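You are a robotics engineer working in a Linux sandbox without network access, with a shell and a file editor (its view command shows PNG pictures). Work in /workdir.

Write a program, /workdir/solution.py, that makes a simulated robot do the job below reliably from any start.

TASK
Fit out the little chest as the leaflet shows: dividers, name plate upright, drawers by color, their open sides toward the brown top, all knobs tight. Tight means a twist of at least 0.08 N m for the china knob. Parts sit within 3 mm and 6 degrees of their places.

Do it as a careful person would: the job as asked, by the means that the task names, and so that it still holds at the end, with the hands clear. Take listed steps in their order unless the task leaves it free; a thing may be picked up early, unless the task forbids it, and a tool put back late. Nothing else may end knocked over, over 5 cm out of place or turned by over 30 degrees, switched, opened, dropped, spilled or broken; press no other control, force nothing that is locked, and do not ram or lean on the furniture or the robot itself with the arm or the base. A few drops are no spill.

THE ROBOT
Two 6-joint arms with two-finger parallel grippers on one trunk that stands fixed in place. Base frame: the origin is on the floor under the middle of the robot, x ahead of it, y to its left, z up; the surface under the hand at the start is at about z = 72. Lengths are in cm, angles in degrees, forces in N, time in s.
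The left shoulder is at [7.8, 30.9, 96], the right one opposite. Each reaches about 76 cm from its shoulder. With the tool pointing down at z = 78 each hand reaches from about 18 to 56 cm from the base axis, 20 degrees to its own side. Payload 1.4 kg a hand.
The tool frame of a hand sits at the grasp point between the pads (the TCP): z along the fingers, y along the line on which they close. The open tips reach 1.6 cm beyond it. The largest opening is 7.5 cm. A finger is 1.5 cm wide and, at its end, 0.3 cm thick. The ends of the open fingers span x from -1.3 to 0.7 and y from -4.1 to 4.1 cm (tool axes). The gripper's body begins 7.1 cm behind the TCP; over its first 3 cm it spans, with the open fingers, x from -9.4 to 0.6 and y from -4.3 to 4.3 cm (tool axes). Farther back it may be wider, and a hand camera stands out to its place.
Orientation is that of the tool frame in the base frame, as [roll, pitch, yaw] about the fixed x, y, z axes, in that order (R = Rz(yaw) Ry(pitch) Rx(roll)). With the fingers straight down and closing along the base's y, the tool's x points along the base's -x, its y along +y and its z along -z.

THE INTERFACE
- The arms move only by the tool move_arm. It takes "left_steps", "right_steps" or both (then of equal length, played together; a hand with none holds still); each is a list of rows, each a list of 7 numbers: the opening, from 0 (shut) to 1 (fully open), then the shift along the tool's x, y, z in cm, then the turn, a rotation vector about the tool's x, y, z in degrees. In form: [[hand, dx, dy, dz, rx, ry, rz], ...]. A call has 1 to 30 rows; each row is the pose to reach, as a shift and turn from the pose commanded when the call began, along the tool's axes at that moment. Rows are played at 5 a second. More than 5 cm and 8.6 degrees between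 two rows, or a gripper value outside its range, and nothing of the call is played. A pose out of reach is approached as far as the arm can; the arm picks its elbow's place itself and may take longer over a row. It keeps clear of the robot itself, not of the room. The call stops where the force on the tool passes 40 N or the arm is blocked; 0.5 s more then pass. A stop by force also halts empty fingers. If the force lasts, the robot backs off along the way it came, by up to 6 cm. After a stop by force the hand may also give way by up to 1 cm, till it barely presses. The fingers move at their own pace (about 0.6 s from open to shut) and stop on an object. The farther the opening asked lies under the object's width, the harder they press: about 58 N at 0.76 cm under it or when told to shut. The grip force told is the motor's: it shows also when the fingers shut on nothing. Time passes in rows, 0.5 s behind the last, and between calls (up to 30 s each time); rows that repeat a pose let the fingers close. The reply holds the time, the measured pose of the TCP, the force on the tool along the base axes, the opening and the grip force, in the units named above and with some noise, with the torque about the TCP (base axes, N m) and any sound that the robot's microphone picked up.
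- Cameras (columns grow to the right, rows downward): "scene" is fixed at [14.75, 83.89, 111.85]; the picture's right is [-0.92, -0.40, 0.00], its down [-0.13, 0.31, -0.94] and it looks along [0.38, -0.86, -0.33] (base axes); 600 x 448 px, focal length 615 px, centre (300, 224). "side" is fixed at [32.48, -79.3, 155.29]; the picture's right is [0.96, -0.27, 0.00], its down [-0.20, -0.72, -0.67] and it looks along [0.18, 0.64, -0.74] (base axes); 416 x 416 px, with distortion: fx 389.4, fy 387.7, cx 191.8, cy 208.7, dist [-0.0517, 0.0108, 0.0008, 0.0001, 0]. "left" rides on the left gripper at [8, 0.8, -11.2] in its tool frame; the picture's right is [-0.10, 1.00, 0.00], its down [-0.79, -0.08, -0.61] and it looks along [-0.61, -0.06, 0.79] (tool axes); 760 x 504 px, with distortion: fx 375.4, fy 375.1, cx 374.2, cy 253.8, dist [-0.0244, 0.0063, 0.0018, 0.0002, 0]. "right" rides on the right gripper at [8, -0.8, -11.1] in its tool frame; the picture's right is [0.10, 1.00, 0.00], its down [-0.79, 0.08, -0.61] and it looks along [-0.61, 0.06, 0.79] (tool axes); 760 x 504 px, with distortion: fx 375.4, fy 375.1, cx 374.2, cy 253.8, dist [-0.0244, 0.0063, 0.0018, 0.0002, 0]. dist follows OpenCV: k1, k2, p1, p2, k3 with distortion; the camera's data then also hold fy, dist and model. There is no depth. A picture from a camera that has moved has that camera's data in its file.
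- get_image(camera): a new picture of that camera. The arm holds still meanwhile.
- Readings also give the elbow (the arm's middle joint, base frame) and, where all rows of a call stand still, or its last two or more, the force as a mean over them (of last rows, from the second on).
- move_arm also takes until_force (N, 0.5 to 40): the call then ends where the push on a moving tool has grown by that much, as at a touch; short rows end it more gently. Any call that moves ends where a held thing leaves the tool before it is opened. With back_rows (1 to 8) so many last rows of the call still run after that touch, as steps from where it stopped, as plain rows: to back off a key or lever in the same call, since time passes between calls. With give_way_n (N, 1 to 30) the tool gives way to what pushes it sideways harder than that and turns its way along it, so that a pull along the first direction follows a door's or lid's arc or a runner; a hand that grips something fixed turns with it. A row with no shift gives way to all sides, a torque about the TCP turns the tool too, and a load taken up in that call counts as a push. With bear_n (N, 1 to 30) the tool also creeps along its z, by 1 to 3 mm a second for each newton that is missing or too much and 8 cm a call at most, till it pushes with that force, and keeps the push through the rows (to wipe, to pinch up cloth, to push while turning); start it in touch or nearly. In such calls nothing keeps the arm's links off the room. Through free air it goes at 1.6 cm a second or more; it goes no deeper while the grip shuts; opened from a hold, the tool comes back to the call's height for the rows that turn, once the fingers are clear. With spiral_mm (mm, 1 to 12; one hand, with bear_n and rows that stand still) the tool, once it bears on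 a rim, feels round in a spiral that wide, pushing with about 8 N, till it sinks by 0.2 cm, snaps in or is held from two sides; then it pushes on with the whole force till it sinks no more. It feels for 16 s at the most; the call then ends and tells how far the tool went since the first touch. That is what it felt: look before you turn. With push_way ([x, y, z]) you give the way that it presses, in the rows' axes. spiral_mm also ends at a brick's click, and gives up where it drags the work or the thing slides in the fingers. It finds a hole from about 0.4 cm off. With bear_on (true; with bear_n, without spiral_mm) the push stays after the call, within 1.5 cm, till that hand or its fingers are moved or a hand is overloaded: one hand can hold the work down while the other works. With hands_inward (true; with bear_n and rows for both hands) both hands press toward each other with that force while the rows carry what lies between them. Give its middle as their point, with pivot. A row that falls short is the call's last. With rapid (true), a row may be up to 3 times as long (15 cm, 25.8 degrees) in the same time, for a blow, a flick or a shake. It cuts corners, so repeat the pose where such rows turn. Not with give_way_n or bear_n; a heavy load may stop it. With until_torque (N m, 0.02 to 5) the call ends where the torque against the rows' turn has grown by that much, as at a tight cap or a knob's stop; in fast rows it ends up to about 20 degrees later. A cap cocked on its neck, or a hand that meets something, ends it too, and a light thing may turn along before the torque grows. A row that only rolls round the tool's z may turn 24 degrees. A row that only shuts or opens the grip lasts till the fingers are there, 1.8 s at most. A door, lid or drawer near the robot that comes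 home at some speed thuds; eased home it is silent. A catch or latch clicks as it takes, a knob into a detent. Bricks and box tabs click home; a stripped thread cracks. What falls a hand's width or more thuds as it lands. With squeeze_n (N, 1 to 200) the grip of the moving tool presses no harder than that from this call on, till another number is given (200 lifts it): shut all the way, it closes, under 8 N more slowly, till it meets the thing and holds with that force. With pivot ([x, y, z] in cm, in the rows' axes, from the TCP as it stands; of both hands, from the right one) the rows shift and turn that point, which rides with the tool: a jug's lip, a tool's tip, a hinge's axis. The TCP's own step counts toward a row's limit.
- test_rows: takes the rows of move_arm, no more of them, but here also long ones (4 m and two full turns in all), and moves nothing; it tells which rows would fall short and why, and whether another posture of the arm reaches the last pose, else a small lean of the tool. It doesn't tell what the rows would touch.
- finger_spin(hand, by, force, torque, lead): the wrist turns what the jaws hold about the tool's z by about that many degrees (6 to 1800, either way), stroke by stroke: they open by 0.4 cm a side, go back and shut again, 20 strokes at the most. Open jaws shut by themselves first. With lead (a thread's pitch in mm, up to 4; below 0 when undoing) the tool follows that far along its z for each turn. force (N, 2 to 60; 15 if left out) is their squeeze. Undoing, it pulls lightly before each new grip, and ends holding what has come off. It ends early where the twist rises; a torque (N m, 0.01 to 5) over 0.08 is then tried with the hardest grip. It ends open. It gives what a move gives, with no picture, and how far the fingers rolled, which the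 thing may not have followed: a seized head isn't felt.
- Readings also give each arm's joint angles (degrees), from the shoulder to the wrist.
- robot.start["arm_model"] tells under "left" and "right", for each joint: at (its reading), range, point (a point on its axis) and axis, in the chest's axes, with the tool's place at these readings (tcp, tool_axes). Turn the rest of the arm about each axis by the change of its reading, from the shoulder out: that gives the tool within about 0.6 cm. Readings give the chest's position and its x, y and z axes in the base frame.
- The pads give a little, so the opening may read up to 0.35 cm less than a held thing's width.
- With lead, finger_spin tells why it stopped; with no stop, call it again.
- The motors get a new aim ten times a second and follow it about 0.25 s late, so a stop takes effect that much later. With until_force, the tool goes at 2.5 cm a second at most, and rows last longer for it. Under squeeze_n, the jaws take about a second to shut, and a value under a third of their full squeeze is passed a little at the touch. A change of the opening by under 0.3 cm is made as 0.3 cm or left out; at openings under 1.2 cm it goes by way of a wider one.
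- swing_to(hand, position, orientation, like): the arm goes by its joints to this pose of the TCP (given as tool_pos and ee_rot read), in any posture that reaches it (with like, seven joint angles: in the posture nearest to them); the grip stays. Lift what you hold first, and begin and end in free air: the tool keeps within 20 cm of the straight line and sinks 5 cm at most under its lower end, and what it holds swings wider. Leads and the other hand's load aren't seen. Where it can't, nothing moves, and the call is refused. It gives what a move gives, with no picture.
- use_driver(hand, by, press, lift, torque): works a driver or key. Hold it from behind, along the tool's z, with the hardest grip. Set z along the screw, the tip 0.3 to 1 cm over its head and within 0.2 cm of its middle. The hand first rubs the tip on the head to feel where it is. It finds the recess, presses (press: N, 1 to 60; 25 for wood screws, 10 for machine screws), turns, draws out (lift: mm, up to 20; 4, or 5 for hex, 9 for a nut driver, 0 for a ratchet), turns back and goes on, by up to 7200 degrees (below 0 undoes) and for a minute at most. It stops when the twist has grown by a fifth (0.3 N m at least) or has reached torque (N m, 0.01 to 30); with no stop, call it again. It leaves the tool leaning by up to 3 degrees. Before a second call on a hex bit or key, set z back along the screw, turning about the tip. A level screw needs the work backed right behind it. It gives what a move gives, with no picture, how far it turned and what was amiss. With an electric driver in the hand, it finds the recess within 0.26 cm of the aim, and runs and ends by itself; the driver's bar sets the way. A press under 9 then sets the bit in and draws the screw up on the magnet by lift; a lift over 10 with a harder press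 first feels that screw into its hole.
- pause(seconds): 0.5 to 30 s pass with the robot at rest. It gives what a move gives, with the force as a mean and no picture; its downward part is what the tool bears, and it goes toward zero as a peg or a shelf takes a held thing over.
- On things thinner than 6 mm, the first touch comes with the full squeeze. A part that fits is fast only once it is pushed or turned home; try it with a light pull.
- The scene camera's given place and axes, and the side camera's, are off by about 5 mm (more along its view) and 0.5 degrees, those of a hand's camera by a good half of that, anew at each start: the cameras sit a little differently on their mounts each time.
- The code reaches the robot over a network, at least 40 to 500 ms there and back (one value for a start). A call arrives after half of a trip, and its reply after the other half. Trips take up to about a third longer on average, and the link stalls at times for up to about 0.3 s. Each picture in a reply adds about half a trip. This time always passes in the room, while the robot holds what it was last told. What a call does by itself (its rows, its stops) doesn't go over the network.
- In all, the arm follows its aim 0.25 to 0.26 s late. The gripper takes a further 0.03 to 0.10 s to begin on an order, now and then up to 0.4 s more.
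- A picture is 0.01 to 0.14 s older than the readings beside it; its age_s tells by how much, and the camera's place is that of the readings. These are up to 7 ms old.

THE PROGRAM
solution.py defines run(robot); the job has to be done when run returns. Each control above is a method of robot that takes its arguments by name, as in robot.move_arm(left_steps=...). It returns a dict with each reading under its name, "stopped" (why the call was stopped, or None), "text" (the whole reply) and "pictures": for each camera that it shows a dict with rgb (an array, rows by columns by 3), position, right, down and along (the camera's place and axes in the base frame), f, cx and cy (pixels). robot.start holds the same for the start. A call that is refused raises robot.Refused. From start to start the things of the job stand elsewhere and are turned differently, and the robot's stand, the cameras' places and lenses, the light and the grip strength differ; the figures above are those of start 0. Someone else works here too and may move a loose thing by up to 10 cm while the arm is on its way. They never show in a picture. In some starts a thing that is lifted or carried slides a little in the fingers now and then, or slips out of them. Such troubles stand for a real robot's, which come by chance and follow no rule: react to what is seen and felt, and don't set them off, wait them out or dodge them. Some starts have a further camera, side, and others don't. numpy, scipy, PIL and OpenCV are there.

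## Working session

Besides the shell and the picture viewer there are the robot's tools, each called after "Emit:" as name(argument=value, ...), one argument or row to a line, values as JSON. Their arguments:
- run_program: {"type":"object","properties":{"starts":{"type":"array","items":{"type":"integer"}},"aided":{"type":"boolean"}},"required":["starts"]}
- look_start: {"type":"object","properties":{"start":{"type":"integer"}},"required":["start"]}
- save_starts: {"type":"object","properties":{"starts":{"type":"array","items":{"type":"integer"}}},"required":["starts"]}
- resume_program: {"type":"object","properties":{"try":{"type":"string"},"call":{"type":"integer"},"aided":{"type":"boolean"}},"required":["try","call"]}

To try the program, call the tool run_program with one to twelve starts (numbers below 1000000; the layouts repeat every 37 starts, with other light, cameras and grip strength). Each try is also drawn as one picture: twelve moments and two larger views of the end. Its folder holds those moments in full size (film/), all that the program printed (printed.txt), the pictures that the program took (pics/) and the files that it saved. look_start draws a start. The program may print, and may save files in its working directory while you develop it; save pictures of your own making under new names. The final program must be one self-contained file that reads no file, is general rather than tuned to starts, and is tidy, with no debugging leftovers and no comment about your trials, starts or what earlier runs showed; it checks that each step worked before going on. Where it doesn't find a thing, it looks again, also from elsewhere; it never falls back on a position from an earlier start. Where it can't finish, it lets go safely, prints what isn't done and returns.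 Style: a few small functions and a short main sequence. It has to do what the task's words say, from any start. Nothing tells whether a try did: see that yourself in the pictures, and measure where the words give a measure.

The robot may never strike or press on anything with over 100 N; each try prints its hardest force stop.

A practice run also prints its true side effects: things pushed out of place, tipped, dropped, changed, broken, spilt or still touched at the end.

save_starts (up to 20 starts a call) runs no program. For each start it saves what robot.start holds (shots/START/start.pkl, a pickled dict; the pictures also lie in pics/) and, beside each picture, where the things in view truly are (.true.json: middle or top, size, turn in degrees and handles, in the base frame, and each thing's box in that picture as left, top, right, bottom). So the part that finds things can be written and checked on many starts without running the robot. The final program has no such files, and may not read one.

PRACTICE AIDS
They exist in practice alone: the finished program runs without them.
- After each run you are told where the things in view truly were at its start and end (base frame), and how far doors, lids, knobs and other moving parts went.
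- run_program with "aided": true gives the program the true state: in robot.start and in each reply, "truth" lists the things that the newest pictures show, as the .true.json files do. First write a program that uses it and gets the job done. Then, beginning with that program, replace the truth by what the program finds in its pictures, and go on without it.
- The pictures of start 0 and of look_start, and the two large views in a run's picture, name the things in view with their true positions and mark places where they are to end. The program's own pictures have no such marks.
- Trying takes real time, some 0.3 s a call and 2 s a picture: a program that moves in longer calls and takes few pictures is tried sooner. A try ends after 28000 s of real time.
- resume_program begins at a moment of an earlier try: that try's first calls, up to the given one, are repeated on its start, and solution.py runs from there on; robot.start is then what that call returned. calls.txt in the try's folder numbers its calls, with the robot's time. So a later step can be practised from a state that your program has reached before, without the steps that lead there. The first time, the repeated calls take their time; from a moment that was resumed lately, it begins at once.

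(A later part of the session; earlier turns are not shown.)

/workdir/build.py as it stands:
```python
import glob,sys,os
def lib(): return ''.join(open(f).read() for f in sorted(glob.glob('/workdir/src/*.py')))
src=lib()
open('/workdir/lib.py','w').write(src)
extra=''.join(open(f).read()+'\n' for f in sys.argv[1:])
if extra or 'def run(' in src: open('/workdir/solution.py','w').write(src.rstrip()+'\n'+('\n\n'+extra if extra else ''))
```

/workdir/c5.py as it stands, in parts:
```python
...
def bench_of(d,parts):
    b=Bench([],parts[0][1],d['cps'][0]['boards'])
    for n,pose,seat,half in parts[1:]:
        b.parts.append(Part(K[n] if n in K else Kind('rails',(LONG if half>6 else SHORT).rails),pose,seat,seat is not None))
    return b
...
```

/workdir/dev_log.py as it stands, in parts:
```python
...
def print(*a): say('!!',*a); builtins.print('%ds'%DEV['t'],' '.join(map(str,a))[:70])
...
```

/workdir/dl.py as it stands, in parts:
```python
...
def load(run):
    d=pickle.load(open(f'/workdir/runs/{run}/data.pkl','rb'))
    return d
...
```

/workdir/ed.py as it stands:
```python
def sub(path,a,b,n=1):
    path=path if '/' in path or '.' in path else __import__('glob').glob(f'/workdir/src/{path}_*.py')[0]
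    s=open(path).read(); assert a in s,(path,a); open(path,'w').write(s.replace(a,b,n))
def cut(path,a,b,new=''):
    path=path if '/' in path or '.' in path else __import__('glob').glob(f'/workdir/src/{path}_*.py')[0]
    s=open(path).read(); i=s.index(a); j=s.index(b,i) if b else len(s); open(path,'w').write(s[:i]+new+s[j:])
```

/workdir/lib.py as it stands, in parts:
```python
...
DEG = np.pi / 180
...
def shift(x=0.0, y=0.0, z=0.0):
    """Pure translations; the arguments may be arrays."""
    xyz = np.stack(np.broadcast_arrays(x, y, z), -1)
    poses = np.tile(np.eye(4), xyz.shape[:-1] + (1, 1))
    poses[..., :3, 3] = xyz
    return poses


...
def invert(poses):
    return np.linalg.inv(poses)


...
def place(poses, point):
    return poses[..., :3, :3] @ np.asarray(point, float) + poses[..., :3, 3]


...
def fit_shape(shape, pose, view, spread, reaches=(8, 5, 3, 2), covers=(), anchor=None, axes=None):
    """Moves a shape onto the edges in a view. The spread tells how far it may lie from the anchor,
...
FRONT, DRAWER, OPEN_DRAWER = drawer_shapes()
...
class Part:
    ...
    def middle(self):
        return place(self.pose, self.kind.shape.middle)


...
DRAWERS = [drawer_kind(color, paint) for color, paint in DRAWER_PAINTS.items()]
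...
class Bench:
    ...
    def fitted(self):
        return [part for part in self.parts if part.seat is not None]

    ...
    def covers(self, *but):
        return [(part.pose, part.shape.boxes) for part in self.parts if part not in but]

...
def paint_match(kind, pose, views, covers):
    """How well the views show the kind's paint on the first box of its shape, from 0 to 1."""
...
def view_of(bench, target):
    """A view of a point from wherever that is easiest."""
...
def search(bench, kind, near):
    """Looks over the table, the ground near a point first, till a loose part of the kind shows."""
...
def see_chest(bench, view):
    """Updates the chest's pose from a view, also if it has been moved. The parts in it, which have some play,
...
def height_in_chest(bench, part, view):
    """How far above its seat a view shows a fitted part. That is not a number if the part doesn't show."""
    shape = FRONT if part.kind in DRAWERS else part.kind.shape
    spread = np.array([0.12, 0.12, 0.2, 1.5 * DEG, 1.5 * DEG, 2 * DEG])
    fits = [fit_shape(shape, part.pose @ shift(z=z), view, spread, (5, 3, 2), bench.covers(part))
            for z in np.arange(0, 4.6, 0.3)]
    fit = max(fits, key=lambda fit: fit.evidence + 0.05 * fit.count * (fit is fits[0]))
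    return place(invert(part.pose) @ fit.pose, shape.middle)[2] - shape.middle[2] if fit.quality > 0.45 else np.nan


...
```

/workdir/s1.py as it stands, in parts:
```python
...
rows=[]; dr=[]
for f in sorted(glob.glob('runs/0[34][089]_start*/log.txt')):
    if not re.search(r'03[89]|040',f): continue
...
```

```bash
cd /workdir; cat src/80_handle.py; cat dev_log.py; cat dl.py; cat inject.py
```

```text
# ---------------------------------------------------------------- taking and setting down

SNUG = np.array([0.2, 0.05, 0.2, 0.8 * DEG, 1.2 * DEG, 0.5 * DEG])


class Hold:
    """A part in a hand. `inner` is its pose in the tool's axes, `seat` its goal in the chest's.
    `drift` tells how the soft arm gives way sideways as it presses the part down."""

    def __init__(self, bench, part, move):
        self.bench, self.part, self.move, self.arm = bench, part, move, move.arm
        self.seat = invert(bench.chest.pose) @ move.goal
        planned = invert(move.grip.pose) if part.kind.rails else invert(move.tool) @ move.part
        off = to_twist(invert(self.arm.tool) @ part.pose @ invert(planned))
        self.inner = self.grasped = from_twist(off * [1, 0, 1, 0, 1, 0]) @ planned
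        self.drift = np.zeros(3)

    @property
    def lost(self):
        return self.arm.gap < max(self.move.grip.width - 1.2, 0.15)

    @property
    def fell_home(self):
        """Whether a drawer has slipped out right over its cell."""
        return self.lost and self.part.kind in DRAWERS and norm(self.offset[:2, 3]) < 1

    def tools(self, poses):
        return poses @ invert(self.inner)

    def at(self, offsets):
        """The tool poses that hold the part at these offsets from its seat."""
        return self.tools(self.bench.chest.pose @ self.seat @ offsets)

    @property
    def offset(self):
        return invert(self.bench.chest.pose @ self.seat) @ self.arm.tool @ self.inner

    def fit(self, view, inners, anchor=None, spread=SNUG):
        tool, shape = self.arm.tool, OPEN_DRAWER if self.part.kind in DRAWERS else self.part.kind.shape
        fits = [fit_shape(shape, tool @ inner, view, spread, (6, 4, 3, 2), axes=tool @ PADS,
                          anchor=None if anchor is None else tool @ anchor) for inner in inners]
        return max(fits, key=lambda fit: fit.evidence)

    def fit_slid(self, view):
        """The best fit among all ways in which the part may have slid between the pads."""
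        x, z, pitch = grid(np.arange(-3, 4) * 0.3, [-0.3, 0.1, 0.5, 0.9], np.arange(-24, 25, 6) * DEG)
        return self.fit(view, PADS @ shift(x, 0, z) @ turn("y", pitch) @ invert(PADS) @ self.grasped)

    def see_part(self, view):
        """Updates the part's pose in the hand. It may have shifted there, or lined up with leaning pads."""
        if self.lost:
            raise Trouble("it has slipped out")
        spread = SNUG * [1, 1, 1, 1, 0.2 if self.part.kind.rails else 1, 1]
        lean = to_twist(invert(self.move.grip.pose) @ invert(self.grasped))[3]
        shifts = shift(*grid([-0.5, -0.25, 0, 0.25, 0.5], [0], [0, 0.4]))
        fit = self.fit(view, [self.inner, *shifts @ self.grasped], self.grasped, spread)
        if abs(lean) > 3 * DEG:
            lined_up = self.fit(view, PADS @ turn("x", lean * np.array([0.5, 1])) @ invert(PADS) @ self.grasped)
            if lined_up.quality > fit.quality:
                fit, self.grasped = lined_up, invert(self.arm.tool) @ lined_up.pose
        if fit.quality < CLEAR:
            slid = self.fit_slid(view)
            if slid.quality > max(fit.quality + 0.15, 0.8):
                fit, self.grasped = slid, invert(self.arm.tool) @ slid.pose
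        if fit.quality > 0.6:
            self.inner = invert(self.arm.tool) @ fit.pose
        self.part.pose = self.arm.tool @ self.inner

    def see_from_side(self):
        """The hand's own camera sees a divider edge-on, so the other hand's tells how it is tilted."""
        other = next(arm for arm in self.bench.arms if arm is not self.arm)
        travel(self.bench, self.arm, pointing_down(36, 4 * self.arm.side, 89, 0, 10 * DEG))
        other.opening = 0.0
        other.swing(pointing_down(35, 15 * other.side, 97, -70 * other.side * DEG, 40 * DEG))
        fit = self.fit_slid(other.look())
        inner = invert(self.arm.tool) @ fit.pose
        change = to_twist(invert(self.grasped) @ inner)
        if fit.quality > DOUBTFUL and (abs(change[4]) > 1.2 * DEG or norm(change[:3]) > 0.6):
            self.inner = self.grasped = inner

    def look(self, hovering=True):
        """Looks at the chest and, unless that hides it, at the part in the hand."""
        view = self.arm.look()
        self.part.pose = self.arm.tool @ self.inner
        if hovering:
            self.see_part(view)
        see_chest(self.bench, view)
        if self.part.kind is KNOBS and hovering:
            self.seat[:3, 3] = place(invert(self.bench.chest.pose) @ see_front(self, view).pose, (0, 0, 5.2))
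        return view

    def hover(self, offset):
        """Brings the part to an offset from its seat, by sight."""
        for attempt in range(4):
            if norm((self.offset - offset)[:2, 3]) > 2:
                travel(self.bench, self.arm, self.at(shift(z=2) @ offset))
            self.arm.line(self.at(offset), wobble=attempt > 0)
            self.look()
            if attempt and norm((self.offset - offset)[:2, 3]) < 1.2:
                return

    def feel(self, offsets):
        """Feels for the seat by way of the offsets, aiming against the drift that earlier tries had."""
        self.arm.shake(self.at(shift(*-self.drift) @ offsets))
        self.look(hovering=False)
        self.drift = np.clip(self.drift + [*0.7 * (self.offset - offsets[-1])[:2, 3], 0.07], -0.4, 0.4)

    def sink(self):
        """Lowers the part by a step toward its seat. Tells how far above that it then is."""
        height = self.offset[2, 3]
        self.arm.shake(self.at(shift(z=np.linspace(height, max(height - 1.6, -0.2), 9))))
        return self.offset[2, 3]

    def let_go(self, margin=0.6):
        self.part.pose = self.arm.tool @ self.inner
        self.arm.set_gap(self.move.grip.width + 2 * margin, rows=4)
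        self.bench.hold = None
        self.arm.line(self.arm.tool @ shift(z=-5), step=1.5)


def sight_again(bench, part, view, radius):
    """Updates the pose of a part that the hand is nearing."""
    if part is bench.chest:
        return see_chest(bench, view)
    covers = bench.covers(part)
    fits = [fit_upright(part.shape, pose, view, (0.8, 0.15, 4 if part.kind.rails else 1.5, 4), covers)
            for pose in (part.pose, scan(part.shape, part.pose, view, radius, covers)[1])]
    fit = max(fits, key=lambda fit: fit.evidence)
    quality = fit.quality * paint_match(part.kind, fit.pose, [view], covers)
    old, new = place(part.pose, part.kind.spot), place(fit.pose, part.kind.spot)
    if quality > (0.33 if norm(new - old) < 0.7 else DOUBTFUL):
        part.pose = standing(*new, yaw_of(fit.pose @ invert(part.pose))) @ shift(*-old) @ part.pose
    elif quality < 0.25 and view.shows(carry(part.pose, part.shape.points), covers).mean() > 0.7:
        raise Trouble("it isn't where it was")


def grasp(bench, part, move):
    """Closes the fingers on a part, with two looks on the way down."""
    arm, grip = move.arm, invert(move.part) @ move.tool
    part.pose = move.part
    rise(arm)
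    arm.reset_aim()
    arm.opening = min((move.grip.width + 2 * MARGIN) / FULL_GAP, 1)
    travel(bench, arm, move.tool @ shift(z=-6))
    sight_again(bench, part, arm.look(), 2)
    if norm((part.pose - move.part)[:3, 3]) > 2.5:
        raise Trouble("it has been moved")
    arm.line(part.pose @ grip @ shift(z=-3))
    sight_again(bench, part, arm.look(), 1)
    arm.shake(part.pose @ grip @ shift(z=np.interp(np.arange(16), [0, 9], [-2.7, 0.1])))
    arm.failed.append(move.tool)
    if norm((arm.tool - part.pose @ grip)[:3, 3]) > 1.2:
        raise Trouble("the fingers met something")
    arm.set_gap(0, rows=5, squeeze_n=200)
    if not -0.45 < arm.gap - move.grip.width < (0.5 if move.final and not part.kind.rails else 1.2) or arm.gap < 0.15:
        raise Trouble("the fingers didn't close on it")
    arm.failed.pop()


def pick_up(bench, part, move):
    grasp(bench, part, move)
    if part.kind.rails and bench.level(part.middle) == BOARD:
        bench.parts.append(Part(Kind("rails", part.kind.rails), part.pose))
    arm, hold = move.arm, Hold(bench, part, move)
    bench.hold = hold
    overhung = 1.5 - outside(ROBOT_BODY, carry(part.pose, part.kind.shape.points)).min()
    if overhung > 0:
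        arm.line(shift(overhung + 0.5, 0, 1) @ arm.tool, step=0.7)
    arm.line(shift(z=2.5) @ arm.tool, step=1)
    rise(arm)
    hold.see_part(arm.look())
    return hold


def set_down(hold, stand=None):
    """Sets a part down at the stand or, if the hand can't do that as it holds the part, where that is easiest."""
    bench, arm, part = hold.bench, hold.arm, hold.part
    if part.kind.rails:
        hold.see_from_side()
    if stand is None or reach_costs(arm, hold.tools(stand[None]), 2.5)[0] == np.inf:
        stands = free_stands(bench, part, ())
        costs = table_costs(bench, arm, hold.tools(stands), hold.move.grip, part) + 3 * lean_of(stands)
        costs += norm(stands[:, :3, 3] - bench.chest.middle) / 30
        if not np.isfinite(costs).any():
            raise Trouble("there is no place for it")
        stand = stands[costs.argmin()]
    travel(bench, arm, hold.tools(shift(z=3) @ stand))
    hold.see_part(arm.look())
    arm.shake(hold.tools(shift(z=np.interp(np.arange(16), [0, 9], [2.7, 0.05])) @ stand))
    hold.let_go(MARGIN)


def recover(bench):
    """After trouble: sets down what a hand still holds, takes the hands up and looks where the chest is."""
    hold, bench.hold = bench.hold, None
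    if hold and hold.lost:
        pose = hold.arm.tool @ hold.inner
        hold.part.pose = standing(*pose[:2, 3], bench.level(pose[:3, 3]), yaw_of(pose))
        bench.strayed.add(hold.part.kind)
    for arm in bench.arms:
        with contextlib.suppress(Trouble):
            if hold and hold.arm is arm and not hold.lost:
                arm.line(shift(z=3) @ arm.tool)
                set_down(hold)
        with contextlib.suppress(Trouble):
            if arm.tool[2, 3] < TRAVEL - 1.5:
                arm.set_gap(arm.gap + 1.5)
                arm.line(arm.tool @ shift(z=-3))
                rise(arm)
        arm.reset_aim()
    find_chest(bench)


def drag_chest(bench, move):
    arm = move.arm
    grasp(bench, bench.chest, move)
    way = blend(bench.chest.pose, move.goal, np.linspace(0, 1, 13)[1:])
    arm.play(arm.spaced(arm.solve(way @ move.grip.pose), 1.2))
    arm.shake(np.tile(move.goal @ move.grip.pose, (10, 1, 1)))
    bench.move_chest(arm.tool @ invert(move.grip.pose))
    arm.set_gap(move.grip.width + 2 * MARGIN, rows=4)
    arm.line(arm.tool @ shift(z=-5))
    find_chest(bench)


def bring_chest(bench, jobs):
    """Drags the chest to where both arms can work on it, after moving aside what is in the way."""
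    tried = []
    for _ in range(7):
        try:
            move = plan_drag(bench, jobs, tried)
            if move is None:
                return
            way = blend(move.part, move.goal, np.linspace(0, 1, 7))
            blocking = [part for part, blocks in in_the_way(bench, way[None]).items() if blocks[0]]
            for part in blocking:
                tried.append(part)
                part = locate(bench, part.kind, part)
                aside = plan_move(bench, part, move.goal @ dict(jobs)[part.kind], way)
                set_down(pick_up(bench, part, aside), aside.goal)
            if not blocking:
                drag_chest(bench, move)
        except Trouble as trouble:
            print("Moving the chest:", trouble)
            recover(bench)


# development wrapper: logging only
import pickle,time,traceback
np.set_printoptions(precision=2,suppress=True,linewidth=220)
DEV={'n':0,'t':0,'truth':None,'bench':None,'cps':[]}
LOG=[]
import builtins
LOGF=open('log.txt','w')
def say(*a): builtins.print('%d/%ds'%(DEV['n'],DEV['t']),*a,flush=True,file=LOGF)
def print(*a): say('!!',*a); builtins.print('%ds'%DEV['t'],' '.join(map(str,a))[:70])
def tw(p): t=to_twist(p); return np.r_[t[:3],t[3:]/DEG]
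class Rec:
    def __init__(s,robot): s.r=robot; s.start=robot.start; s.Refused=robot.Refused; s.last=robot.start
    def __getattr__(s,n):
        def f(**k):
            try: s.last=getattr(s.r,n)(**k)
            except s.Refused as e: say('REFUSED',n,e); raise
            DEV['n']+=1; DEV['t']=s.last.get('time',DEV['t']) or DEV['t']
            if s.last.get('stopped'): say('  stop:',s.last['stopped'][:110])
            for l in s.last.get('text','').split('\n'):
                if 'sound' in l or 'heard' in l: say('  ',l[:100])
            return s.last
        return f
_look=Arm.look
def look(a,masked=True):
    v=_look(a,masked); p=a.robot.last['pictures'][a.name]; v.n=len(LOG); DEV['truth']=a.robot.last.get('truth')
    b=DEV['bench']
    LOG.append(dict(call=DEV['n'],h=a.name,joints=a.joints,aim=a.aim,gap=a.gap,pic=dict(p,rgb=cv2.imencode('.jpg',p['rgb'],[1,95,cv2.IMWRITE_JPEG_SAMPLING_FACTOR,cv2.IMWRITE_JPEG_SAMPLING_FACTOR_444])[1]),masked=masked,truth=DEV['truth'],fits=[],parts=snapshot(b) if b else None)); return v
Arm.look=look
def snapshot(b): return [(p.kind.name,p.pose,p.seat,p.kind.shape.bounds[1,0]) for p in b.parts]
def note(v,shape,pose): LOG[v.n]['fits'].append(([k for k in 'CHEST LONG_DIVIDER SHORT_DIVIDER PLATE DRAWER FRONT KNOB'.split() if globals()[k] is shape][0],pose))
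def tru(part):
    T=[t for t in DEV['truth'] or [] if part.kind.name.split()[0] in t['name']]
    if not T: return ''
    t=min(T,key=lambda t:norm(np.array(t['centre'])-part.middle)); return 'T%s y%d t%d'%(t['centre'],t['yaw'],t['tilt'])
def wrap(owner,name,after=None,before=None):
    d=globals() if owner is None else None
    f=d[name] if d else getattr(owner,name)
    def g(*a,**k):
        s=before(*a,**k) if before else None
        r=f(*a,**k)
        if after: after(r,s,*a,**k)
        return r
    if d: d[name]=g
    else: setattr(owner,name,g)
def pdesc(p): return '%s %s l%d y%d'%(p.kind.name,p.middle.round(1),lean_of(p.pose)/DEG,yaw_of(p.pose)/DEG)
def mdesc(m,kind):
    g=m.grip.pose; return '%s w%.1f slant%d lean%d roll%d room%d -> %s %s l%d'%(m.arm.name,m.grip.width,round(np.arccos(np.clip(-g[2,2],-1,1))/DEG),round(to_twist(invert(m.part@g)@m.tool)[3]/DEG),m.arm.solve(m.tool)[5]/DEG,m.arm.room(m.tool)/DEG,'SEAT' if m.final else 'stand',m.goal[:2,3].round(1),lean_of(m.goal)/DEG)
LAST={}
wrap(None,'recognize',lambda r,s,*a,**k: LAST.__setitem__('rec',r))
wrap(None,'right_way_round',lambda r,s,b,kind,pose,views: (say(' close q%.2f vote %.1f pics'%(LAST['rec'].quality,r[1]),[v.n for v in views]),[note(v,kind.shape,pose) for v in views]))
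wrap(None,'calibrate',lambda r,s,*a: r[2] or print('CALIBRATION again'))
wrap(None,'locate',lambda r,s,*a,**k: say('LOCATE',pdesc(r),tru(r)))
wrap(None,'search',None,lambda b,kind,near: (print('SEARCH',kind.name),_rc(b)))
wrap(None,'plan_move',lambda r,s,b,p,*a: say(' plan',mdesc(r,p.kind)))
wrap(None,'plan_drag',lambda r,s,b,*a: say('DRAG',b.chest.pose[:2,3],round(yaw_of(b.chest.pose)/DEG),r and mdesc(r,FRAME)+' yaw %d'%(yaw_of(r.goal)/DEG)))
wrap(None,'paint_match',lambda r,s,*a: LAST.__setitem__('pm',r))
wrap(None,'sight_again',lambda r,s,b,p,v,rad: (note(v,p.kind.shape,p.pose),say('  sight #%d'%v.n,(p.pose-s)[:3,3],'paint %.2f'%LAST.get('pm',0))),lambda b,p,v,rad: p.pose)
wrap(None,'grasp',lambda r,s,b,p,m: say('  grasped',tw(invert(p.pose@invert(m.part)@m.tool)@m.arm.tool),'gap',m.arm.gap))
wrap(Hold,'fit',lambda r,s,*a: LAST.setdefault('hq',[]).append(round(r.quality,2)))
wrap(Hold,'see_from_side',lambda r,s,h: say('  SIDE #%d'%(len(LOG)-1),LAST.pop('hq'),tw(invert(s)@LAST['slid'])),lambda h: h.grasped)
wrap(Hold,'fit_slid',lambda r,s,h,v: (LAST.__setitem__('slid',invert(h.arm.tool)@r.pose),note(v,h.part.kind.shape,r.pose)))
wrap(Hold,'sink',lambda r,s,h,*a: say('   sink',tw(h.offset),tru(h.part)))
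def _rc(b):
    DEV['troubles']=DEV.get('troubles',0)+1
    if DEV['troubles']>globals().get('MAXT',7) or DEV['t']>4800: raise SystemError('too many troubles')
wrap(None,'recover',None,_rc)
def _sp(r,s,h,v,*a): note(v,h.part.kind.shape,h.part.pose); LAST['inhand']='q%s %s'%(np.array(LAST.pop('hq')),tw(invert(PADS)@h.inner@h.move.grip.pose@PADS).round(1)); 
wrap(Hold,'see_part',_sp)
wrap(None,'pick_up',lambda r,s,*a: say('  held #%d'%(len(LOG)-1),LAST['inhand'],'gap',r.arm.gap))
wrap(None,'see_chest',lambda r,s,b,v: (note(v,CHEST,b.chest.pose),LAST.__setitem__('cq',r),LAST.__setitem__('mv',tw(invert(s)@b.chest.pose)[[0,1,5]].round(1))),lambda b,v: b.chest.pose)
wrap(Hold,'look',lambda r,s,h,hovering=True: say('   #%d'%r.n,'off',tw(h.offset),'cq%.2f'%LAST['cq'],LAST['mv'],LAST['inhand'] if hovering else '',tru(h.part)))
wrap(None,'see_front',lambda r,s,h,v: (note(v,FRONT,r.pose),say('    front q%.2f'%r.quality,tw(invert(drawer_under(h.bench,h.seat).pose)@r.pose)[:3])))
wrap(None,'height_in_chest',lambda r,s,b,p,v: say('  HEIGHT #%d'%v.n,p.kind.name,r and round(r,2),tru(p)))
def _kn(b,t): return Part(KNOBS,t(np.eye(4))@invert(KNOBS.grips[0].pose))
wrap(None,'regrip',lambda r,s,b,a,t,q: say('    regrip #%d'%(len(LOG)-1),'cq%.2f'%LAST['cq'],LAST['mv'],(invert(_kn(b,t).pose)@a.tool@invert(KNOBS.grips[0].pose))[:3,3],'gap',a.gap,tru(_kn(b,t))))
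wrap(None,'turn_knob',lambda r,s,a,*_: say('    stroke to %d tz %.2f F %s'%(a.joints[5]/DEG,a.reply[a.name+'_torque'][2],a.reply[a.name+'_force'])))
wrap(None,'press_home',None,lambda b,p,h: print('PRESS',p.kind.name,round(h,2)))
wrap(Hold,'let_go',None,lambda h,*a: say('  let go tz %.2f'%h.arm.reply[h.arm.name+'_torque'][2],h.arm.reply[h.arm.name+'_force']))
def checkpoint(b,tag):
    DEV['bench']=b; DEV['cps'].append(dict(call=DEV['n'],tag=tag,parts=snapshot(b),boards=b.boards,arms={a.name:(a.errors,a.mount,a.read_mount,a.white,a.opening) for a in b.arms})); say('CP',len(DEV['cps'])-1,tag)
wrap(None,'fit_part',None,lambda b,kind,*a: checkpoint(b,kind.name))
wrap(None,'take_stock',lambda b,*a: (checkpoint(b,'stock'),say('stock',len(b.parts))))
def restore(robot,cp):
    arms=[]
    for h in ('right','left'):
        a=Arm.__new__(Arm); a.robot=robot; a.name=h; a.side=1 if h=='left' else -1
        a.errors,a.mount,a.read_mount,a.white,a.opening=cp['arms'][h]; a.failed=[]
        a.take_reply(robot.pause(seconds=.5)); a.aim=a.joints; a.reset_aim(); arms.append(a)
    b=Bench(arms,cp['parts'][0][1],cp['boards']); K={k.name:k for k in KINDS}
    for n,pose,seat,half in cp['parts'][1:]:
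        if seat is not None: seat=min((s for k,s in open_jobs(None)),key=lambda s:abs(s-seat).sum())
        b.parts.append(Part(K[n] if n in K else Kind('rails',(LONG if half>6 else SHORT).rails),pose,seat,seat is not None))
    return b
_run=run
def run(robot):
    robot=Rec(robot); t0=time.time()
    try:
        if 'STATE' in globals():
            b=restore(robot,STATE)
            [do_step(b,s) for s in STEPS[:globals().get('UPTO',9)] if open_jobs(b,[s])]; [park(a) for a in b.arms]
        else: _run(robot)
    except Exception as e: traceback.print_exc(file=LOGF); print(repr(e))
    finally:
        b=DEV['bench']
        pickle.dump(dict(log=LOG,cps=DEV['cps'],arms={a.name:(a.errors,a.mount,a.read_mount) for a in b.arms} if b else None,white={a.name:a.white for a in b.arms} if b else None),open('data.pkl','wb'))
        print('END real %ds pics %d open %d'%(time.time()-t0,len(LOG),len(open_jobs(b))))
from lib import *
import pickle
np.set_printoptions(precision=2,suppress=True,linewidth=200)
def load(run):
    d=pickle.load(open(f'/workdir/runs/{run}/data.pkl','rb'))
    return d
def view_of(d,e,errors=None,mask=True):
    er,mount,rm=d['arms'][e['h']]
    if errors is not None: er=errors
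    pic=dict(e['pic']); pic['rgb']=cv2.imdecode(pic['rgb'],1)
    tool=true_pose(e['joints'],1 if e['h']=='left' else -1,er)
    v=View(pic,tool@mount); v.tool=tool; v.raw=cv2.undistort(pic['rgb'],np.array([[v.focal[0],0,v.centre[0]],[0,v.focal[1],v.centre[1]],[0,0,1]]),np.array(pic['dist'],float))
    if mask: v.mask_gripper(tool,e['gap'])
    return v
def crop(v,pt,r=60,s=5,shapes=(),gamma=1):
    c=v.project(np.array(pt,float)).round().astype(int)
    src=getattr(v,'raw',None)
    if src is None: src=v.rgb.clip(0,255).astype(np.uint8)
    im=cv2.copyMakeBorder(src[:,:,::-1],300,300,300,300,0)
    c=np.clip(c,[-200,-200],[960,700])
    im=im[c[1]+300-r:c[1]+300+r,c[0]+300-r:c[0]+300+r]
    im=cv2.resize(im,None,fx=s,fy=s,interpolation=cv2.INTER_CUBIC)
    if gamma!=1: im=(255*(im/255.)**gamma).astype(np.uint8)
    for k,(sh,pose) in enumerate(shapes):
        P,_=sh.edges(carry(invert(pose),v.eye[None])[0])
        for p in (v.project(carry(pose,P))-c+r+.5)*s-.5: cv2.circle(im,tuple((p*4).round().astype(int)),4,[(0,255,0),(255,0,0),(0,0,255)][k%3],-1,cv2.LINE_AA,2)
    return np.ascontiguousarray(im[::-1,::-1])
STARTS=[37,38,41,43,49,51,57,63,65,66,69,72]
def dataset(s,run='029'):
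    d=load(f'{run}_start{s}')
    V=[view_of(d,e) for e in d['log'] if e['masked']]
    H=[e['h'] for e in d['log'] if e['masked']]
    for h in ('left','right'):
        own=[v for v,k in zip(V,H) if k==h]; w=table_color(own)
        for v in own: v.white=w
    return d,V
# development only: drops parts on purpose to test the recovery
MAXT=16
_rng=np.random.default_rng(); DROPS={}
def _plan():
    DROPS.update({'name plate':_rng.choice(['lift','mid','seat']),DRAWERS[_rng.integers(3)].name:_rng.choice(['mid','near','seat']),
      DRAWERS[3+_rng.integers(3)].name:_rng.choice(['lift','near','seat']),'knob':_rng.choice(['mid','near','seat'])})
_plan()
_hover=Hold.hover
def hover(h,offset):
    w=DROPS.pop(h.part.kind.name,None); a=h.arm
    if w is None: return _hover(h,offset)
    print('INJECT',h.part.kind.name,w)
    if w=='seat': _hover(h,offset)
    else:
        [park(o) for o in h.bench.arms if o is not a]
        goal=a.solve(overhead(a,h.at(offset))); d=norm((a.tool-h.at(offset))[:2,3])
        f={'lift':.05,'mid':.45,'near':1-5/max(d,6)}[w]
        a.swing(true_pose(a.aim+f*(goal-a.aim),a.side,a.errors)@turn('y',_rng.uniform(-25,25)*DEG))
    a.set_gap(a.gap+2); a.line(shift(z=3)@a.tool); a.set_gap(0,rows=5)
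    raise Trouble('dropped on purpose')
Hold.hover=hover
STEPS[4].jobs[2:]=[]
```

```bash
cd /workdir; python build.py dev_log.py; cat > t11.py <<'E'
from c5 import *
import glob,re
def hic(bench,part,view):
    shape = FRONT if part.kind in DRAWERS else part.kind.shape
    spread = np.array([0.12, 0.12, 0.2, 1.5 * DEG, 1.5 * DEG, 2 * DEG])
    fits = [fit_shape(shape, part.pose @ shift(z=z), view, spread, (5, 3, 2), bench.covers(part)) for z in np.arange(0, 4.6, 0.3)]
    fit = max(fits, key=lambda fit: fit.evidence + 0.05 * fit.count * (fit is fits[0]))
    return place(invert(part.pose) @ fit.pose, shape.middle)[2] - shape.middle[2], fit
res={}
for r in sorted(glob.glob('runs/04[01]_start*'))+sorted(glob.glob('runs/038_start*')):
    run=r[5:]
    try: d=load(run)
    except Exception as e: print(run,'x'); continue
    L=open(r+'/log.txt').read().split('\n')
    knobs=False
    for l in L:
        if 'CP' in l and 'knob' in l: knobs=True
        m=re.search(r'HEIGHT #(\d+) ([a-z ]+) (\S+)',l)
        if not m or knobs: continue
        i=int(m[1]); name=m[2].replace(' nan','').strip(); e=d['log'][i]; v=view_of(d,e); v.white=d['white'][e['h']]; b=bench_of(d,e['parts'])
        try: cq=see_chest(b,v)
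        except Trouble: cq=0
        ps=[p for p in b.fitted() if p.kind.name==name]
        if not ps: continue
        p=ps[-1]
        h,f=hic(b,p,v)
        res.setdefault(name,[]).append('%s#%d h%.2f q%.2f n%d s%.1f p%.2f c%.2f'%(run[1:3]+'_'+run[9:],i,h,f.quality,f.count,f.strain,paint_match(p.kind,f.pose,[v],b.covers(p)),cq))
for k,v in res.items():
    print(k); print('\n'.join('  '+x for x in sorted(v,key=lambda s:float(s.split(' q')[1][:4]))[:9])); print('  n',len(v))
E
time python t11.py
```

```text
long divider
  41_142#45 h0.01 q0.70 n235 s0.1 p0.91 c0.84
  41_147#55 h0.04 q0.76 n238 s0.7 p0.94 c0.80
  40_133#52 h-0.02 q0.78 n219 s0.2 p0.99 c0.85
  41_135#45 h0.07 q0.78 n248 s0.4 p0.98 c0.77
  38_100#48 h0.13 q0.78 n233 s0.3 p0.92 c0.85
  40_120#45 h0.09 q0.80 n235 s0.4 p0.87 c0.81
  41_128#47 h0.18 q0.81 n228 s1.0 p0.95 c0.87
  41_114#45 h0.05 q0.83 n223 s0.1 p0.97 c0.79
  41_138#48 h0.02 q0.83 n246 s0.1 p0.93 c0.82
  n 27
short divider
  41_128#69 h0.90 q0.82 n159 s2.7 p0.95 c0.87
  40_129#76 h0.06 q0.84 n143 s0.1 p0.97 c0.88
  41_114#82 h2.27 q0.86 n129 s0.7 p0.99 c0.77
  40_130#106 h0.06 q0.87 n112 s0.1 p0.98 c0.81
  41_147#107 h0.21 q0.87 n124 s0.8 p0.97 c0.75
  40_130#87 h0.34 q0.88 n150 s1.0 p0.96 c0.73
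  41_114#84 h0.25 q0.88 n162 s0.1 p1.00 c0.81
  40_119#66 h0.07 q0.89 n142 s0.2 p0.97 c0.88
  41_114#71 h0.12 q0.89 n91 s0.9 p1.00 c0.77
  n 58
name plate
  40_119#101 h-0.01 q0.73 n82 s0.1 p0.97 c0.78
  40_132#94 h-0.02 q0.78 n112 s0.1 p0.97 c0.76
  38_102#94 h-0.03 q0.85 n111 s0.1 p0.97 c0.76
  38_104#79 h-0.02 q0.85 n107 s0.1 p0.96 c0.77
  41_136#99 h-0.02 q0.86 n112 s0.1 p0.93 c0.79
  38_109#89 h0.07 q0.89 n109 s1.5 p0.95 c0.71
  40_130#118 h-0.04 q0.91 n88 s0.2 p0.96 c0.83
  38_108#110 h-0.00 q0.91 n111 s0.1 p0.93 c0.82
  41_135#82 h-0.06 q0.92 n116 s0.2 p0.99 c0.67
  n 22
red drawer
  38_106#105 h0.18 q0.80 n116 s1.2 p0.99 c0.75
  41_147#142 h0.15 q0.85 n114 s0.6 p0.99 c0.76
  38_102#103 h0.17 q0.85 n117 s0.6 p0.99 c0.84
  41_127#206 h0.22 q0.90 n113 s0.9 p0.96 c0.78
  38_78#103 h0.18 q0.91 n118 s0.6 p1.00 c0.77
  40_119#113 h0.14 q0.92 n109 s0.4 p0.99 c0.83
  38_109#98 h0.19 q0.92 n121 s1.1 p1.00 c0.76
  40_129#100 h0.21 q0.94 n119 s0.7 p0.98 c0.83
  41_135#91 h0.06 q0.95 n121 s0.4 p1.00 c0.89
  n 21
yellow drawer
  41_135#100 h0.23 q0.70 n117 s1.6 p1.00 c0.85
  40_132#112 h0.20 q0.80 n121 s1.6 p1.00 c0.84
  40_133#172 h0.10 q0.80 n115 s1.2 p0.99 c0.85
  40_127#112 h0.15 q0.84 n116 s0.6 p1.00 c0.83
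  38_108#128 h0.09 q0.85 n116 s0.2 p0.99 c0.77
  41_114#204 h0.64 q0.87 n120 s2.7 p1.00 c0.77
  41_147#151 h0.17 q0.88 n114 s1.0 p0.98 c0.76
  40_130#136 h0.15 q0.92 n116 s0.6 p0.99 c0.86
  40_120#115 h0.09 q0.93 n117 s0.9 p0.98 c0.78
  n 22
green drawer
  38_108#137 h0.13 q0.67 n118 s1.3 p1.00 c0.79
  40_129#117 h0.20 q0.75 n125 s0.8 p0.99 c0.88
  40_119#148 h0.12 q0.77 n110 s0.8 p1.00 c0.91
  38_106#141 h0.30 q0.84 n125 s1.5 p1.00 c0.89
  38_102#124 h0.16 q0.87 n89 s2.1 p0.99 c0.81
  38_109#125 h0.18 q0.90 n124 s1.2 p1.00 c0.86
  41_140#189 h-0.00 q0.92 n114 s1.0 p1.00 c0.70
  40_134#145 h0.31 q0.93 n118 s2.5 p1.00 c0.78
  41_114#154 h0.32 q0.94 n118 s2.4 p1.00 c0.81
  n 23
pink drawer
  40_134#157 h0.11 q0.79 n88 s0.5 p1.00 c0.82
  41_127#139 h0.10 q0.81 n123 s0.8 p0.95 c0.89
  41_147#169 h0.22 q0.81 n110 s2.1 p0.99 c0.78
  40_130#158 h0.19 q0.82 n94 s1.1 p0.97 c0.85
  41_135#118 h0.03 q0.82 n120 s0.7 p1.00 c0.88
  40_119#157 h0.20 q0.84 n114 s1.0 p0.99 c0.92
  41_114#169 h0.11 q0.84 n117 s0.2 p1.00 c0.80
  38_78#130 h0.11 q0.85 n117 s0.3 p1.00 c0.74
  40_129#135 h0.13 q0.86 n121 s0.6 p0.99 c0.93
  n 22
teal drawer
  41_127#148 h-0.19 q0.32 n98 s1.0 p0.00 c0.95
  41_127#147 h4.69 q0.41 n106 s0.9 p0.98 c0.93
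  41_127#149 h-0.22 q0.49 n83 s1.0 p0.00 c0.89
  40_120#147 h0.05 q0.87 n133 s0.1 p1.00 c0.76
  38_85#155 h0.06 q0.88 n111 s0.2 p1.00 c0.74
  40_132#145 h0.17 q0.89 n120 s0.5 p1.00 c0.92
  40_127#139 h0.10 q0.92 n94 s0.5 p1.00 c0.83
  40_130#169 h0.17 q0.92 n117 s0.7 p1.00 c0.84
  38_104#129 h0.15 q0.93 n120 s0.4 p1.00 c0.75
  n 24
grey drawer
  40_129#156 h0.17 q0.81 n115 s0.6 p0.99 c0.75
  41_135#135 h0.17 q0.85 n89 s0.4 p1.00 c0.92
  41_127#161 h0.08 q0.86 n112 s0.4 p0.99 c0.93
  40_127#195 h0.11 q0.89 n115 s0.3 p0.99 c0.94
  41_140#213 h0.12 q0.91 n115 s0.4 p1.00 c0.82
  38_109#160 h0.07 q0.92 n116 s0.2 p1.00 c0.83
  38_106#174 h0.04 q0.93 n117 s0.3 p0.99 c0.82
  38_78#163 h0.10 q0.93 n120 s0.4 p1.00 c0.96
  40_119#175 h0.14 q0.94 n86 s0.6 p0.99 c0.68
  n 20
real	2m44.001s
user	2m39.429s
sys	0m1.934s
```

```bash
cd /workdir; python - <<'E'
from ed import *
sub('85','''    return place(invert(part.pose) @ fit.pose, shape.middle)[2] - shape.middle[2] if fit.quality > 0.45 else np.nan''','''    shows = fit.quality * paint_match(part.kind, fit.pose, [view], bench.covers(part)) > 0.45
    return place(invert(part.pose) @ fit.pose, shape.middle)[2] - shape.middle[2] if shows else np.nan''')
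E
grep -n "INJECT" runs/041_start147/log.txt; grep -n -A40 "INJECT \(pink\|teal\|grey\)" runs/041_start147/log.txt | cut -c1-200 | head -70
```

```text
136:393/822s !! INJECT name plate mid
188:519/1045s !! INJECT green drawer mid
214:587/1153s !! INJECT teal drawer near
214:587/1153s !! INJECT teal drawer near
215-591/1160s !! teal drawer: dropped on purpose
216-596/1166s CP 12 grey drawer
217-604/1179s  close q0.73 vote 2.0 pics [176, 177]
218-604/1179s LOCATE grey drawer [28.7 30.3 75.7] l5 y29 T[28.5, 29.9, 76.0] y31 t0
219-604/1179s  plan left w5.7 slant0 lean0 roll47 room42 -> SEAT [35.5 14.4] l0
220-609/1187s   sight #178 [-0.13  0.15  0.12] paint 0.99
221-611/1188s   sight #179 [-0.02 -0.02  0.03] paint 0.98
222-613/1194s   grasped [ 0.01 -0.03  0.18  0.16  0.16  0.09] gap 5.61
223-616/1197s   held #180 q[0.59 0.69] [-0.   0.  -0.2 -0.  -0.2 -0. ] gap 5.61
224-620/1205s    #181 off [ 0.02 -0.65  6.31 -5.03  0.42 -0.15] cq0.90 [-0.   0.  -0.1] q[0.76] [-0.1  0.  -0.3  0.3 -4.4  0.1] T[35.8, 14.9, 82.1] y133 t5
225-622/1210s    #182 off [ 0.1   0.11  5.63 -0.06  0.03 -0.38] cq0.93 [ 0.1 -0.1  0.2] q[0.61 0.69] [-0.1  0.  -0.3  0.3 -4.7  0.1] T[35.4, 14.6, 81.4] y133 t0
226-624/1218s    #183 off [0.06 0.05 3.4  0.19 0.   0.09] cq0.93 [-0.  -0.1  0. ]  T[35.5, 14.6, 79.2] y133 t0
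227-625/1221s   let go tz 0.02 [-2.9, -0.1, 2.1]
228-628/1224s   HEIGHT #184 grey drawer 0.14 T[35.4, 14.4, 76.0] y133 t0
229-628/1224s DRAG [37.65  8.56] 133 None
230-628/1224s CP 13 green drawer
231-635/1237s  close q0.23 vote 0.0 pics [185, 186]
232-642/1273s  close q0.64 vote 2.4 pics [187, 188]
233-642/1273s LOCATE green drawer [48.8 26.9 75.4] l162 y-33 T[48.5, 26.4, 75.0] y-33 t158
234-642/1273s  plan left w4.4 slant135 lean0 roll22 room43 -> stand [33.  41.5] l87
235-647/1286s   sight #189 [-0.15 -0.36  0.27] paint 0.95
236-649/1288s   sight #190 [-0.16 -0.02  0.16] paint 0.98
237-651/1294s   grasped [ 0.03 -0.09  0.06  0.11  0.12 -0.03] gap 4.37
238-654/1296s   held #191 q[0.8] [ 0.2  0.  -0.   0.3 -4.6 -0. ] gap 4.37
239-658/1307s   let go tz -0.30 [-0.1, 4.4, 9.1]
240-668/1321s  close q0.65 vote 2.0 pics [193, 194]
241-675/1361s  close q0.77 vote 2.0 pics [195, 196]
242-675/1361s LOCATE green drawer [34.  39.2 75.6] l85 y-58 T[34.3, 38.6, 75.7] y-56 t87
243-675/1361s  plan left w4.9 slant45 lean-8 roll40 room28 -> stand [47.  20.5] l0
244-680/1371s   sight #197 [ 0.11  0.03 -0.07] paint 0.93
245-682/1372s   sight #198 [ 0.03  0.04 -0.06] paint 0.95
246-683/1377s !! green drawer: the fingers met something
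247-691/1387s CP 14 teal drawer
248-698/1397s  close q0.00 vote 2.0 pics [200, 201]
249-698/1397s !! SEARCH teal drawer
250-779/1673s  close q0.74 vote 2.0 pics [222, 223]
251-779/1673s LOCATE teal drawer [41.4 22.9 75.3] l162 y-66 T[41.2, 22.9, 75.0] y-66 t161
252-779/1673s  plan left w4.4 slant135 lean-8 roll-107 room10 -> stand [ 36.5 -18. ] l87
253-784/1685s   sight #224 [0.24 0.11 0.44] paint 0.87
254-786/1687s !! teal drawer: it isn't where it was
```

```bash
cd /workdir; cat src/70_plan.py; cat show.py
```

```text
# ---------------------------------------------------------------- planning

MARGIN = 0.9
REGRASP_COST = 6
PADS = shift(-0.3, 0, 0.8)
LEANS = np.array([0, -8, 8, -15, 15, -22, 22, -27, 27])
ROBOT_BODY = np.array([[-50, -44, 0], [16.5, 44, 87.5]])
HAND_BODY = Shape([rectangle(-9.4, 0.6, -6.3, 6.3, -7.1), rectangle(-9.4, 0.6, -6.3, 6.3, -12),
                   rectangle(5, 10.5, -2.5, 2.5, -10), rectangle(5, 10.5, -2.5, 2.5, -13.5),
                   [(0.6, -4, -6), (0.6, 4, -6)], circle(-4.4, 0, -18, 3.3, 6)], step=2.0).points
FINGER_ROOTS = [[FINGER_OUTSIDE[-1], (0.6, 2.8, -7.1)], [FINGER_INSIDE[-1], (-8.6, 0.3, -7.1)]]
HAND_CORNERS = np.vstack([np.c_[*grid([-9.4, 0.6], [-6.3, 6.3], [-7.1, -12])],
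                          np.c_[*grid([5, 9.5], [-2.5, 2.5], [-10, -13.5])], [0, 0, 1.6]])


@dataclass
class Move:
    """The arm takes the part, which has the pose `part`, with the tool at `tool`, and brings it to `goal`."""
    arm: Arm
    grip: Grip
    part: np.ndarray
    tool: np.ndarray
    goal: np.ndarray
    final: bool


def hand_points(gap):
    gap = min(gap, FULL_GAP)
    roots = Shape([on_finger(line, side, gap) for line in FINGER_ROOTS for side in (-1, 1)], step=1.3)
    return np.vstack([finger_shape(gap, 0.6).points, roots.points, HAND_BODY])


def reach_costs(arm, tools, lift):
    """How awkward tool poses are: by the joints' ends, by the robot's own body, and by trouble that they led to."""
    room = np.min([arm.room(poses) for poses in (tools, shift(z=lift) @ tools, tools @ shift(z=-6))], 0)
    costs = penalty(room / DEG, 1, 12)
    fine = np.isfinite(costs)
    points = carry(forward(arm.solve(tools[fine]), arm.side), HAND_CORNERS)
    off_base = np.maximum(np.hypot(points[..., 0] - 6, abs(points[..., 1]) - 30) - 8.5, points[..., 2] - 99.5)
    costs[fine] += 1.5 * penalty(np.minimum(outside(ROBOT_BODY, points), off_base).min(-1), -0.4, 3)
    for pose in arm.failed:
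        costs += 4 * (abs(tools - pose) < [0.4, 0.4, 0.4, 7]).all((1, 2))
    return costs


def crowding_costs(bench, tools, gap, *but):
    """How near the hand comes to the things on the table, to the table itself, and to what may stand beyond."""
    hand = hand_points(gap)
    points = carry(tools, hand)
    over_ground = points[..., 2] - bench.level(points) - 0.07 * (1.6 - hand[:, 2])
    beyond = np.where(points[..., 0] > 25, bench.beyond(points), 0)
    return (2 * penalty(bench.clearance(points, *but).min(-1), -0.1, 1.2) + penalty(over_ground.min(-1), -0.1, 0.25)
            + np.maximum(beyond.max(-1) - 8, 0) / 2)


def table_costs(bench, arm, tools, grip, part):
    """The costs of tool poses that take the part from the table or set it down there."""
    costs = reach_costs(arm, tools, 2.5)
    fine = np.isfinite(costs)
    costs[fine] += crowding_costs(bench, tools[fine], grip.width + 2 * MARGIN, part)
    return costs


def hold_costs(bench, part, poses, leans=LEANS[:1], fitting=False):
    """The costs of holding the part at the poses, by pose, arm, grip, twin and lean of the tool.
    Where it is being fitted, few grips will do but nothing is in their way."""
    kind, costs = part.kind, []
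    for arm, grip in itertools.product(bench.arms, kind.grips):
        tools = poses[:, None, None] @ np.array(kind.twins)[:, None] @ leaning(grip, leans)
        usable = (tools[..., 2, 2] < -0.5) & (abs(tools[..., 2, 1]) < 0.6)
        cost = np.full(usable.shape, np.inf)
        if fitting and grip.fitting_cost < np.inf:
            cost[usable] = reach_costs(arm, tools[usable], 6) + grip.fitting_cost
        if not fitting and usable.any():
            cost[usable] = table_costs(bench, arm, tools[usable], grip, part)
        costs.append(cost + (leans / 9) ** 2)
    return np.stack(costs, 1).reshape(len(poses), len(bench.arms), len(kind.grips), len(kind.twins), len(leans))


def leaning(grip, leans):
    """The grip with the tool leaning sideways, which lets it reach farther."""
    return grip.pose @ PADS @ turn("x", leans * DEG) @ invert(PADS)


def fitting_costs(bench, part, seats):
    """The costs of fitting the part at the seats, by seat, arm, grip and twin."""
    costs = hold_costs(bench, part, seats, fitting=True)[..., 0]
    if part.kind is KNOBS:
        away = np.stack([norm(seats[:, :2, 3] - arm_base(arm.side)[:2, 3]) for arm in bench.arms], 1)
        screwing = penalty(np.minimum(51.5 - away, away - 20), 0, 4) + penalty(seats[:, :1, 3], 26, 29)
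        costs += screwing[..., None, None]
    return costs


def taking_costs(bench, part):
    """The costs of taking the part where it is, by arm, grip, twin and lean: to set it down, and to fit it.
    Only a divider lines up with leaning pads, so that it can be fitted so."""
    leans = LEANS if part.kind.rails or part.kind.shape is DRAWER else LEANS[:5]
    costs = hold_costs(bench, part, part.pose[None], leans)[0] + [[[grip.cost]] for grip in part.kind.grips]
    return costs, costs if part.kind.rails else costs[..., :1]


def free_stands(bench, part, avoid):
    """Poses in which the part can be set down on free and even ground, clear of the chest at the poses to avoid."""
    spots = shift(*grid(np.arange(26, 58, 3.5), np.arange(-46, 50, 3.5)))
    spots[:, 2, 3] = bench.level(spots[:, :3, 3])
    spots = spots[(bench.beyond(spots[:, :3, 3]) < 1) & (bench.clearance(spots[:, :3, 3] + [0, 0, 1], part) > 2.9)]
    for chest in avoid:
        spots = spots[outside(CHEST.bounds, carry(invert(chest), spots[:, :3, 3])) > part.kind.shape.radius + 4]
    stands = (spots[:, None] @ np.array(part.kind.stands)).reshape(-1, 4, 4)
    points = carry(stands, np.vstack([part.kind.shape.corners, part.kind.shape.points[::10]]))
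    off = bench.off_boards(points)
    even = (off.min(-1) > 1.5) | (off.max(-1) < -1.5)
    return stands[even & (bench.clearance(points, part).min(-1) > 2) & (bench.beyond(points).max(-1) < 3)]


def stand_costs(bench, part, stands, fitting):
    """The costs of setting the part down at the stands, by stand, arm, grip and twin, with all moves after that."""
    holding = hold_costs(bench, part, stands)[..., 0]
    hold = holding.min(3)
    again = hold + [grip.cost for grip in part.kind.grips] + REGRASP_COST * (5 if part.kind.rails else 1)
    onward = fitting.min(2)
    for _ in range(3):
        rest = (again + onward).min((1, 2), initial=np.inf) + norm(stands[:, :3, 3] - bench.chest.middle) / 30
        onward = np.minimum(onward, (hold + rest[:, None, None]).min(0, initial=np.inf))
    return holding + np.minimum(rest, 80)[:, None, None, None]


def plan_move(bench, part, goal, avoid=()):
    """The part's next move: to its goal if one hand can take it there, else to a stand from where that is easier.
    With poses of the chest to avoid, it is only to be moved aside."""
    kind, goals = part.kind, goal[None]
    to_stand, to_fit = taking_costs(bench, part)
    fitting = fitting_costs(bench, part, goals)
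    totals = fitting + to_fit.min((2, 3))[..., None] + (np.inf if len(avoid) else 0)
    if totals.min() > REGRASP_COST:
        stands = free_stands(bench, part, avoid)
        by_stands = stand_costs(bench, part, stands, fitting[0]) + to_stand.min((2, 3))[..., None]
        goals, totals = np.vstack([goals, stands]), np.vstack([totals, by_stands])
    if totals.min() > (120 if len(avoid) else 80):
        raise Trouble("no hand can take it there")
    goal, arm, grip, goal_twin = np.unravel_index(totals.argmin(), totals.shape)
    taking = (to_stand if goal else to_fit)[arm, grip]
    twin, lean = np.unravel_index(taking.argmin(), taking.shape)
    pose = part.pose @ kind.twins[twin]
    return Move(bench.arms[arm], kind.grips[grip], pose, pose @ leaning(kind.grips[grip], LEANS[lean]),
                goals[goal] @ kind.twins[goal_twin], goal == 0)


def working_costs(bench, chests, jobs):
    """How hard the jobs, pairs of a kind and a seat, are with the chest at each of the poses."""
    costs = np.zeros(len(chests))
    for kind, same_jobs in itertools.groupby(jobs, lambda job: job[0]):
        parts = bench.loose(kind) or [Part(kind, UPRIGHT)]
        direct = np.max([taking_costs(bench, part)[1].min((2, 3)) for part in parts[:2]], 0)
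        taking = np.minimum(direct - min(direct.min(), 20), REGRASP_COST * (8 if kind.rails else 0.3))
        for _, seat in same_jobs:
            fine = np.isfinite(costs)
            costs[fine] += (fitting_costs(bench, parts[0], chests[fine] @ seat).min(3) + taking).min((1, 2))
    return costs


def in_the_way(bench, ways):
    """For ways of the chest, each a row of poses: which of the loose parts stand in it."""
    blocking = {}
    for part in bench.parts:
        if part.kind in KINDS and part.seat is None:
            room = outside(CHEST.bounds, carry(invert(ways), carry(part.pose, part.shape.corners))).min(-1)
            blocking[part] = room.min(1) < np.minimum(room[:, 0] - 0.2, 1.0)
    return blocking


def plan_drag(bench, jobs, tried):
    """The move that drags the chest to where the jobs are easiest, or None if it may stay.
    A part in the way costs the more, the oftener moving it aside has been tried."""
    chest = bench.chest
    staying = working_costs(bench, chest.pose[None], jobs)[0]
    if staying < (np.inf if any(part.kind in DRAWERS for part in bench.fitted()) else 10):
        return None
    x, y, yaw = grid(np.arange(-18, 7, 2), np.arange(-14, 15, 2), np.arange(-75, 76, 15) * DEG)
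    parts = np.linspace(0, 1, 7)
    ways = shift(np.outer(x, parts), np.outer(y, parts)) @ chest.pose @ turn("z", np.outer(yaw, parts))
    rim = carry(ways, Shape([rectangle(-10.4, 10.4, -7.2, 9.15, 1)], step=2).points)
    room = np.minimum(bench.off_boards(rim), np.where(rim[..., 0] < chest.pose[0, 3], 8.7, 3) - bench.beyond(rim))
    free = (room >= np.minimum(room[:, :1] - 0.2, 1.2)).all((1, 2))
    goals, effort = ways[free, -1], np.hypot(x, y)[free] / 4 + abs(yaw[free]) / (15 * DEG)
    work = working_costs(bench, goals, jobs)
    clearing = sum(blocks * (100 if part.kind.rails else 5 * 4 ** tried.count(part))
                   for part, blocks in in_the_way(bench, ways[free]).items())
    holding = hold_costs(bench, chest, chest.pose[None]) + hold_costs(bench, chest, goals, fitting=True)
    totals = holding[..., 0, 0] + [grip.cost for grip in FRAME.grips] + (work + effort + clearing)[:, None, None]
    if staying <= totals.min() + 4:
        return None
    goal, arm, grip = np.unravel_index(totals.argmin(), totals.shape)
    return Move(bench.arms[arm], FRAME.grips[grip], chest.pose, chest.pose @ FRAME.grips[grip].pose, goals[goal], False)


from dl import *
from mont import mont
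import sys,lib
def show(run,idx,cols=3,scale=.8,box=None,dots=True):
    d=load(run); ims=[]
    for i in idx or range(len(d['log'])):
        e=d['log'][i]; v=view_of(d,e); s=max(scale,1); im=cv2.resize(v.raw[:,:,::-1],None,fx=s,fy=s,interpolation=cv2.INTER_CUBIC)
        for k,(n,pose) in enumerate(e['fits'] if dots else []):
            P,_=getattr(lib,n).edges(place(invert(pose),v.eye)); P=carry(pose,P); P=P[v.shows(P)]
            for q in (v.project(P)+.5)*s-.5: cv2.circle(im,tuple(q.round().astype(int)),int(s>1.4),[(0,255,0),(255,0,0),(0,0,255)][k%3],-1)
        im=np.ascontiguousarray(im[::-1,::-1])
        if box: im=im[int(box[1]*s):int(box[3]*s),int(box[0]*s):int(box[2]*s)].copy()
        cv2.putText(im,f"{i} c{e['call']}",(4,20),0,.7,(0,255,255),2); ims.append(im)
    mont(ims,cols=cols,scale=min(scale,1))
if __name__=='__main__':
    a=sys.argv; show(a[1],eval(a[2]) if len(a)>2 else None,*(eval(x) for x in a[3:]))
```

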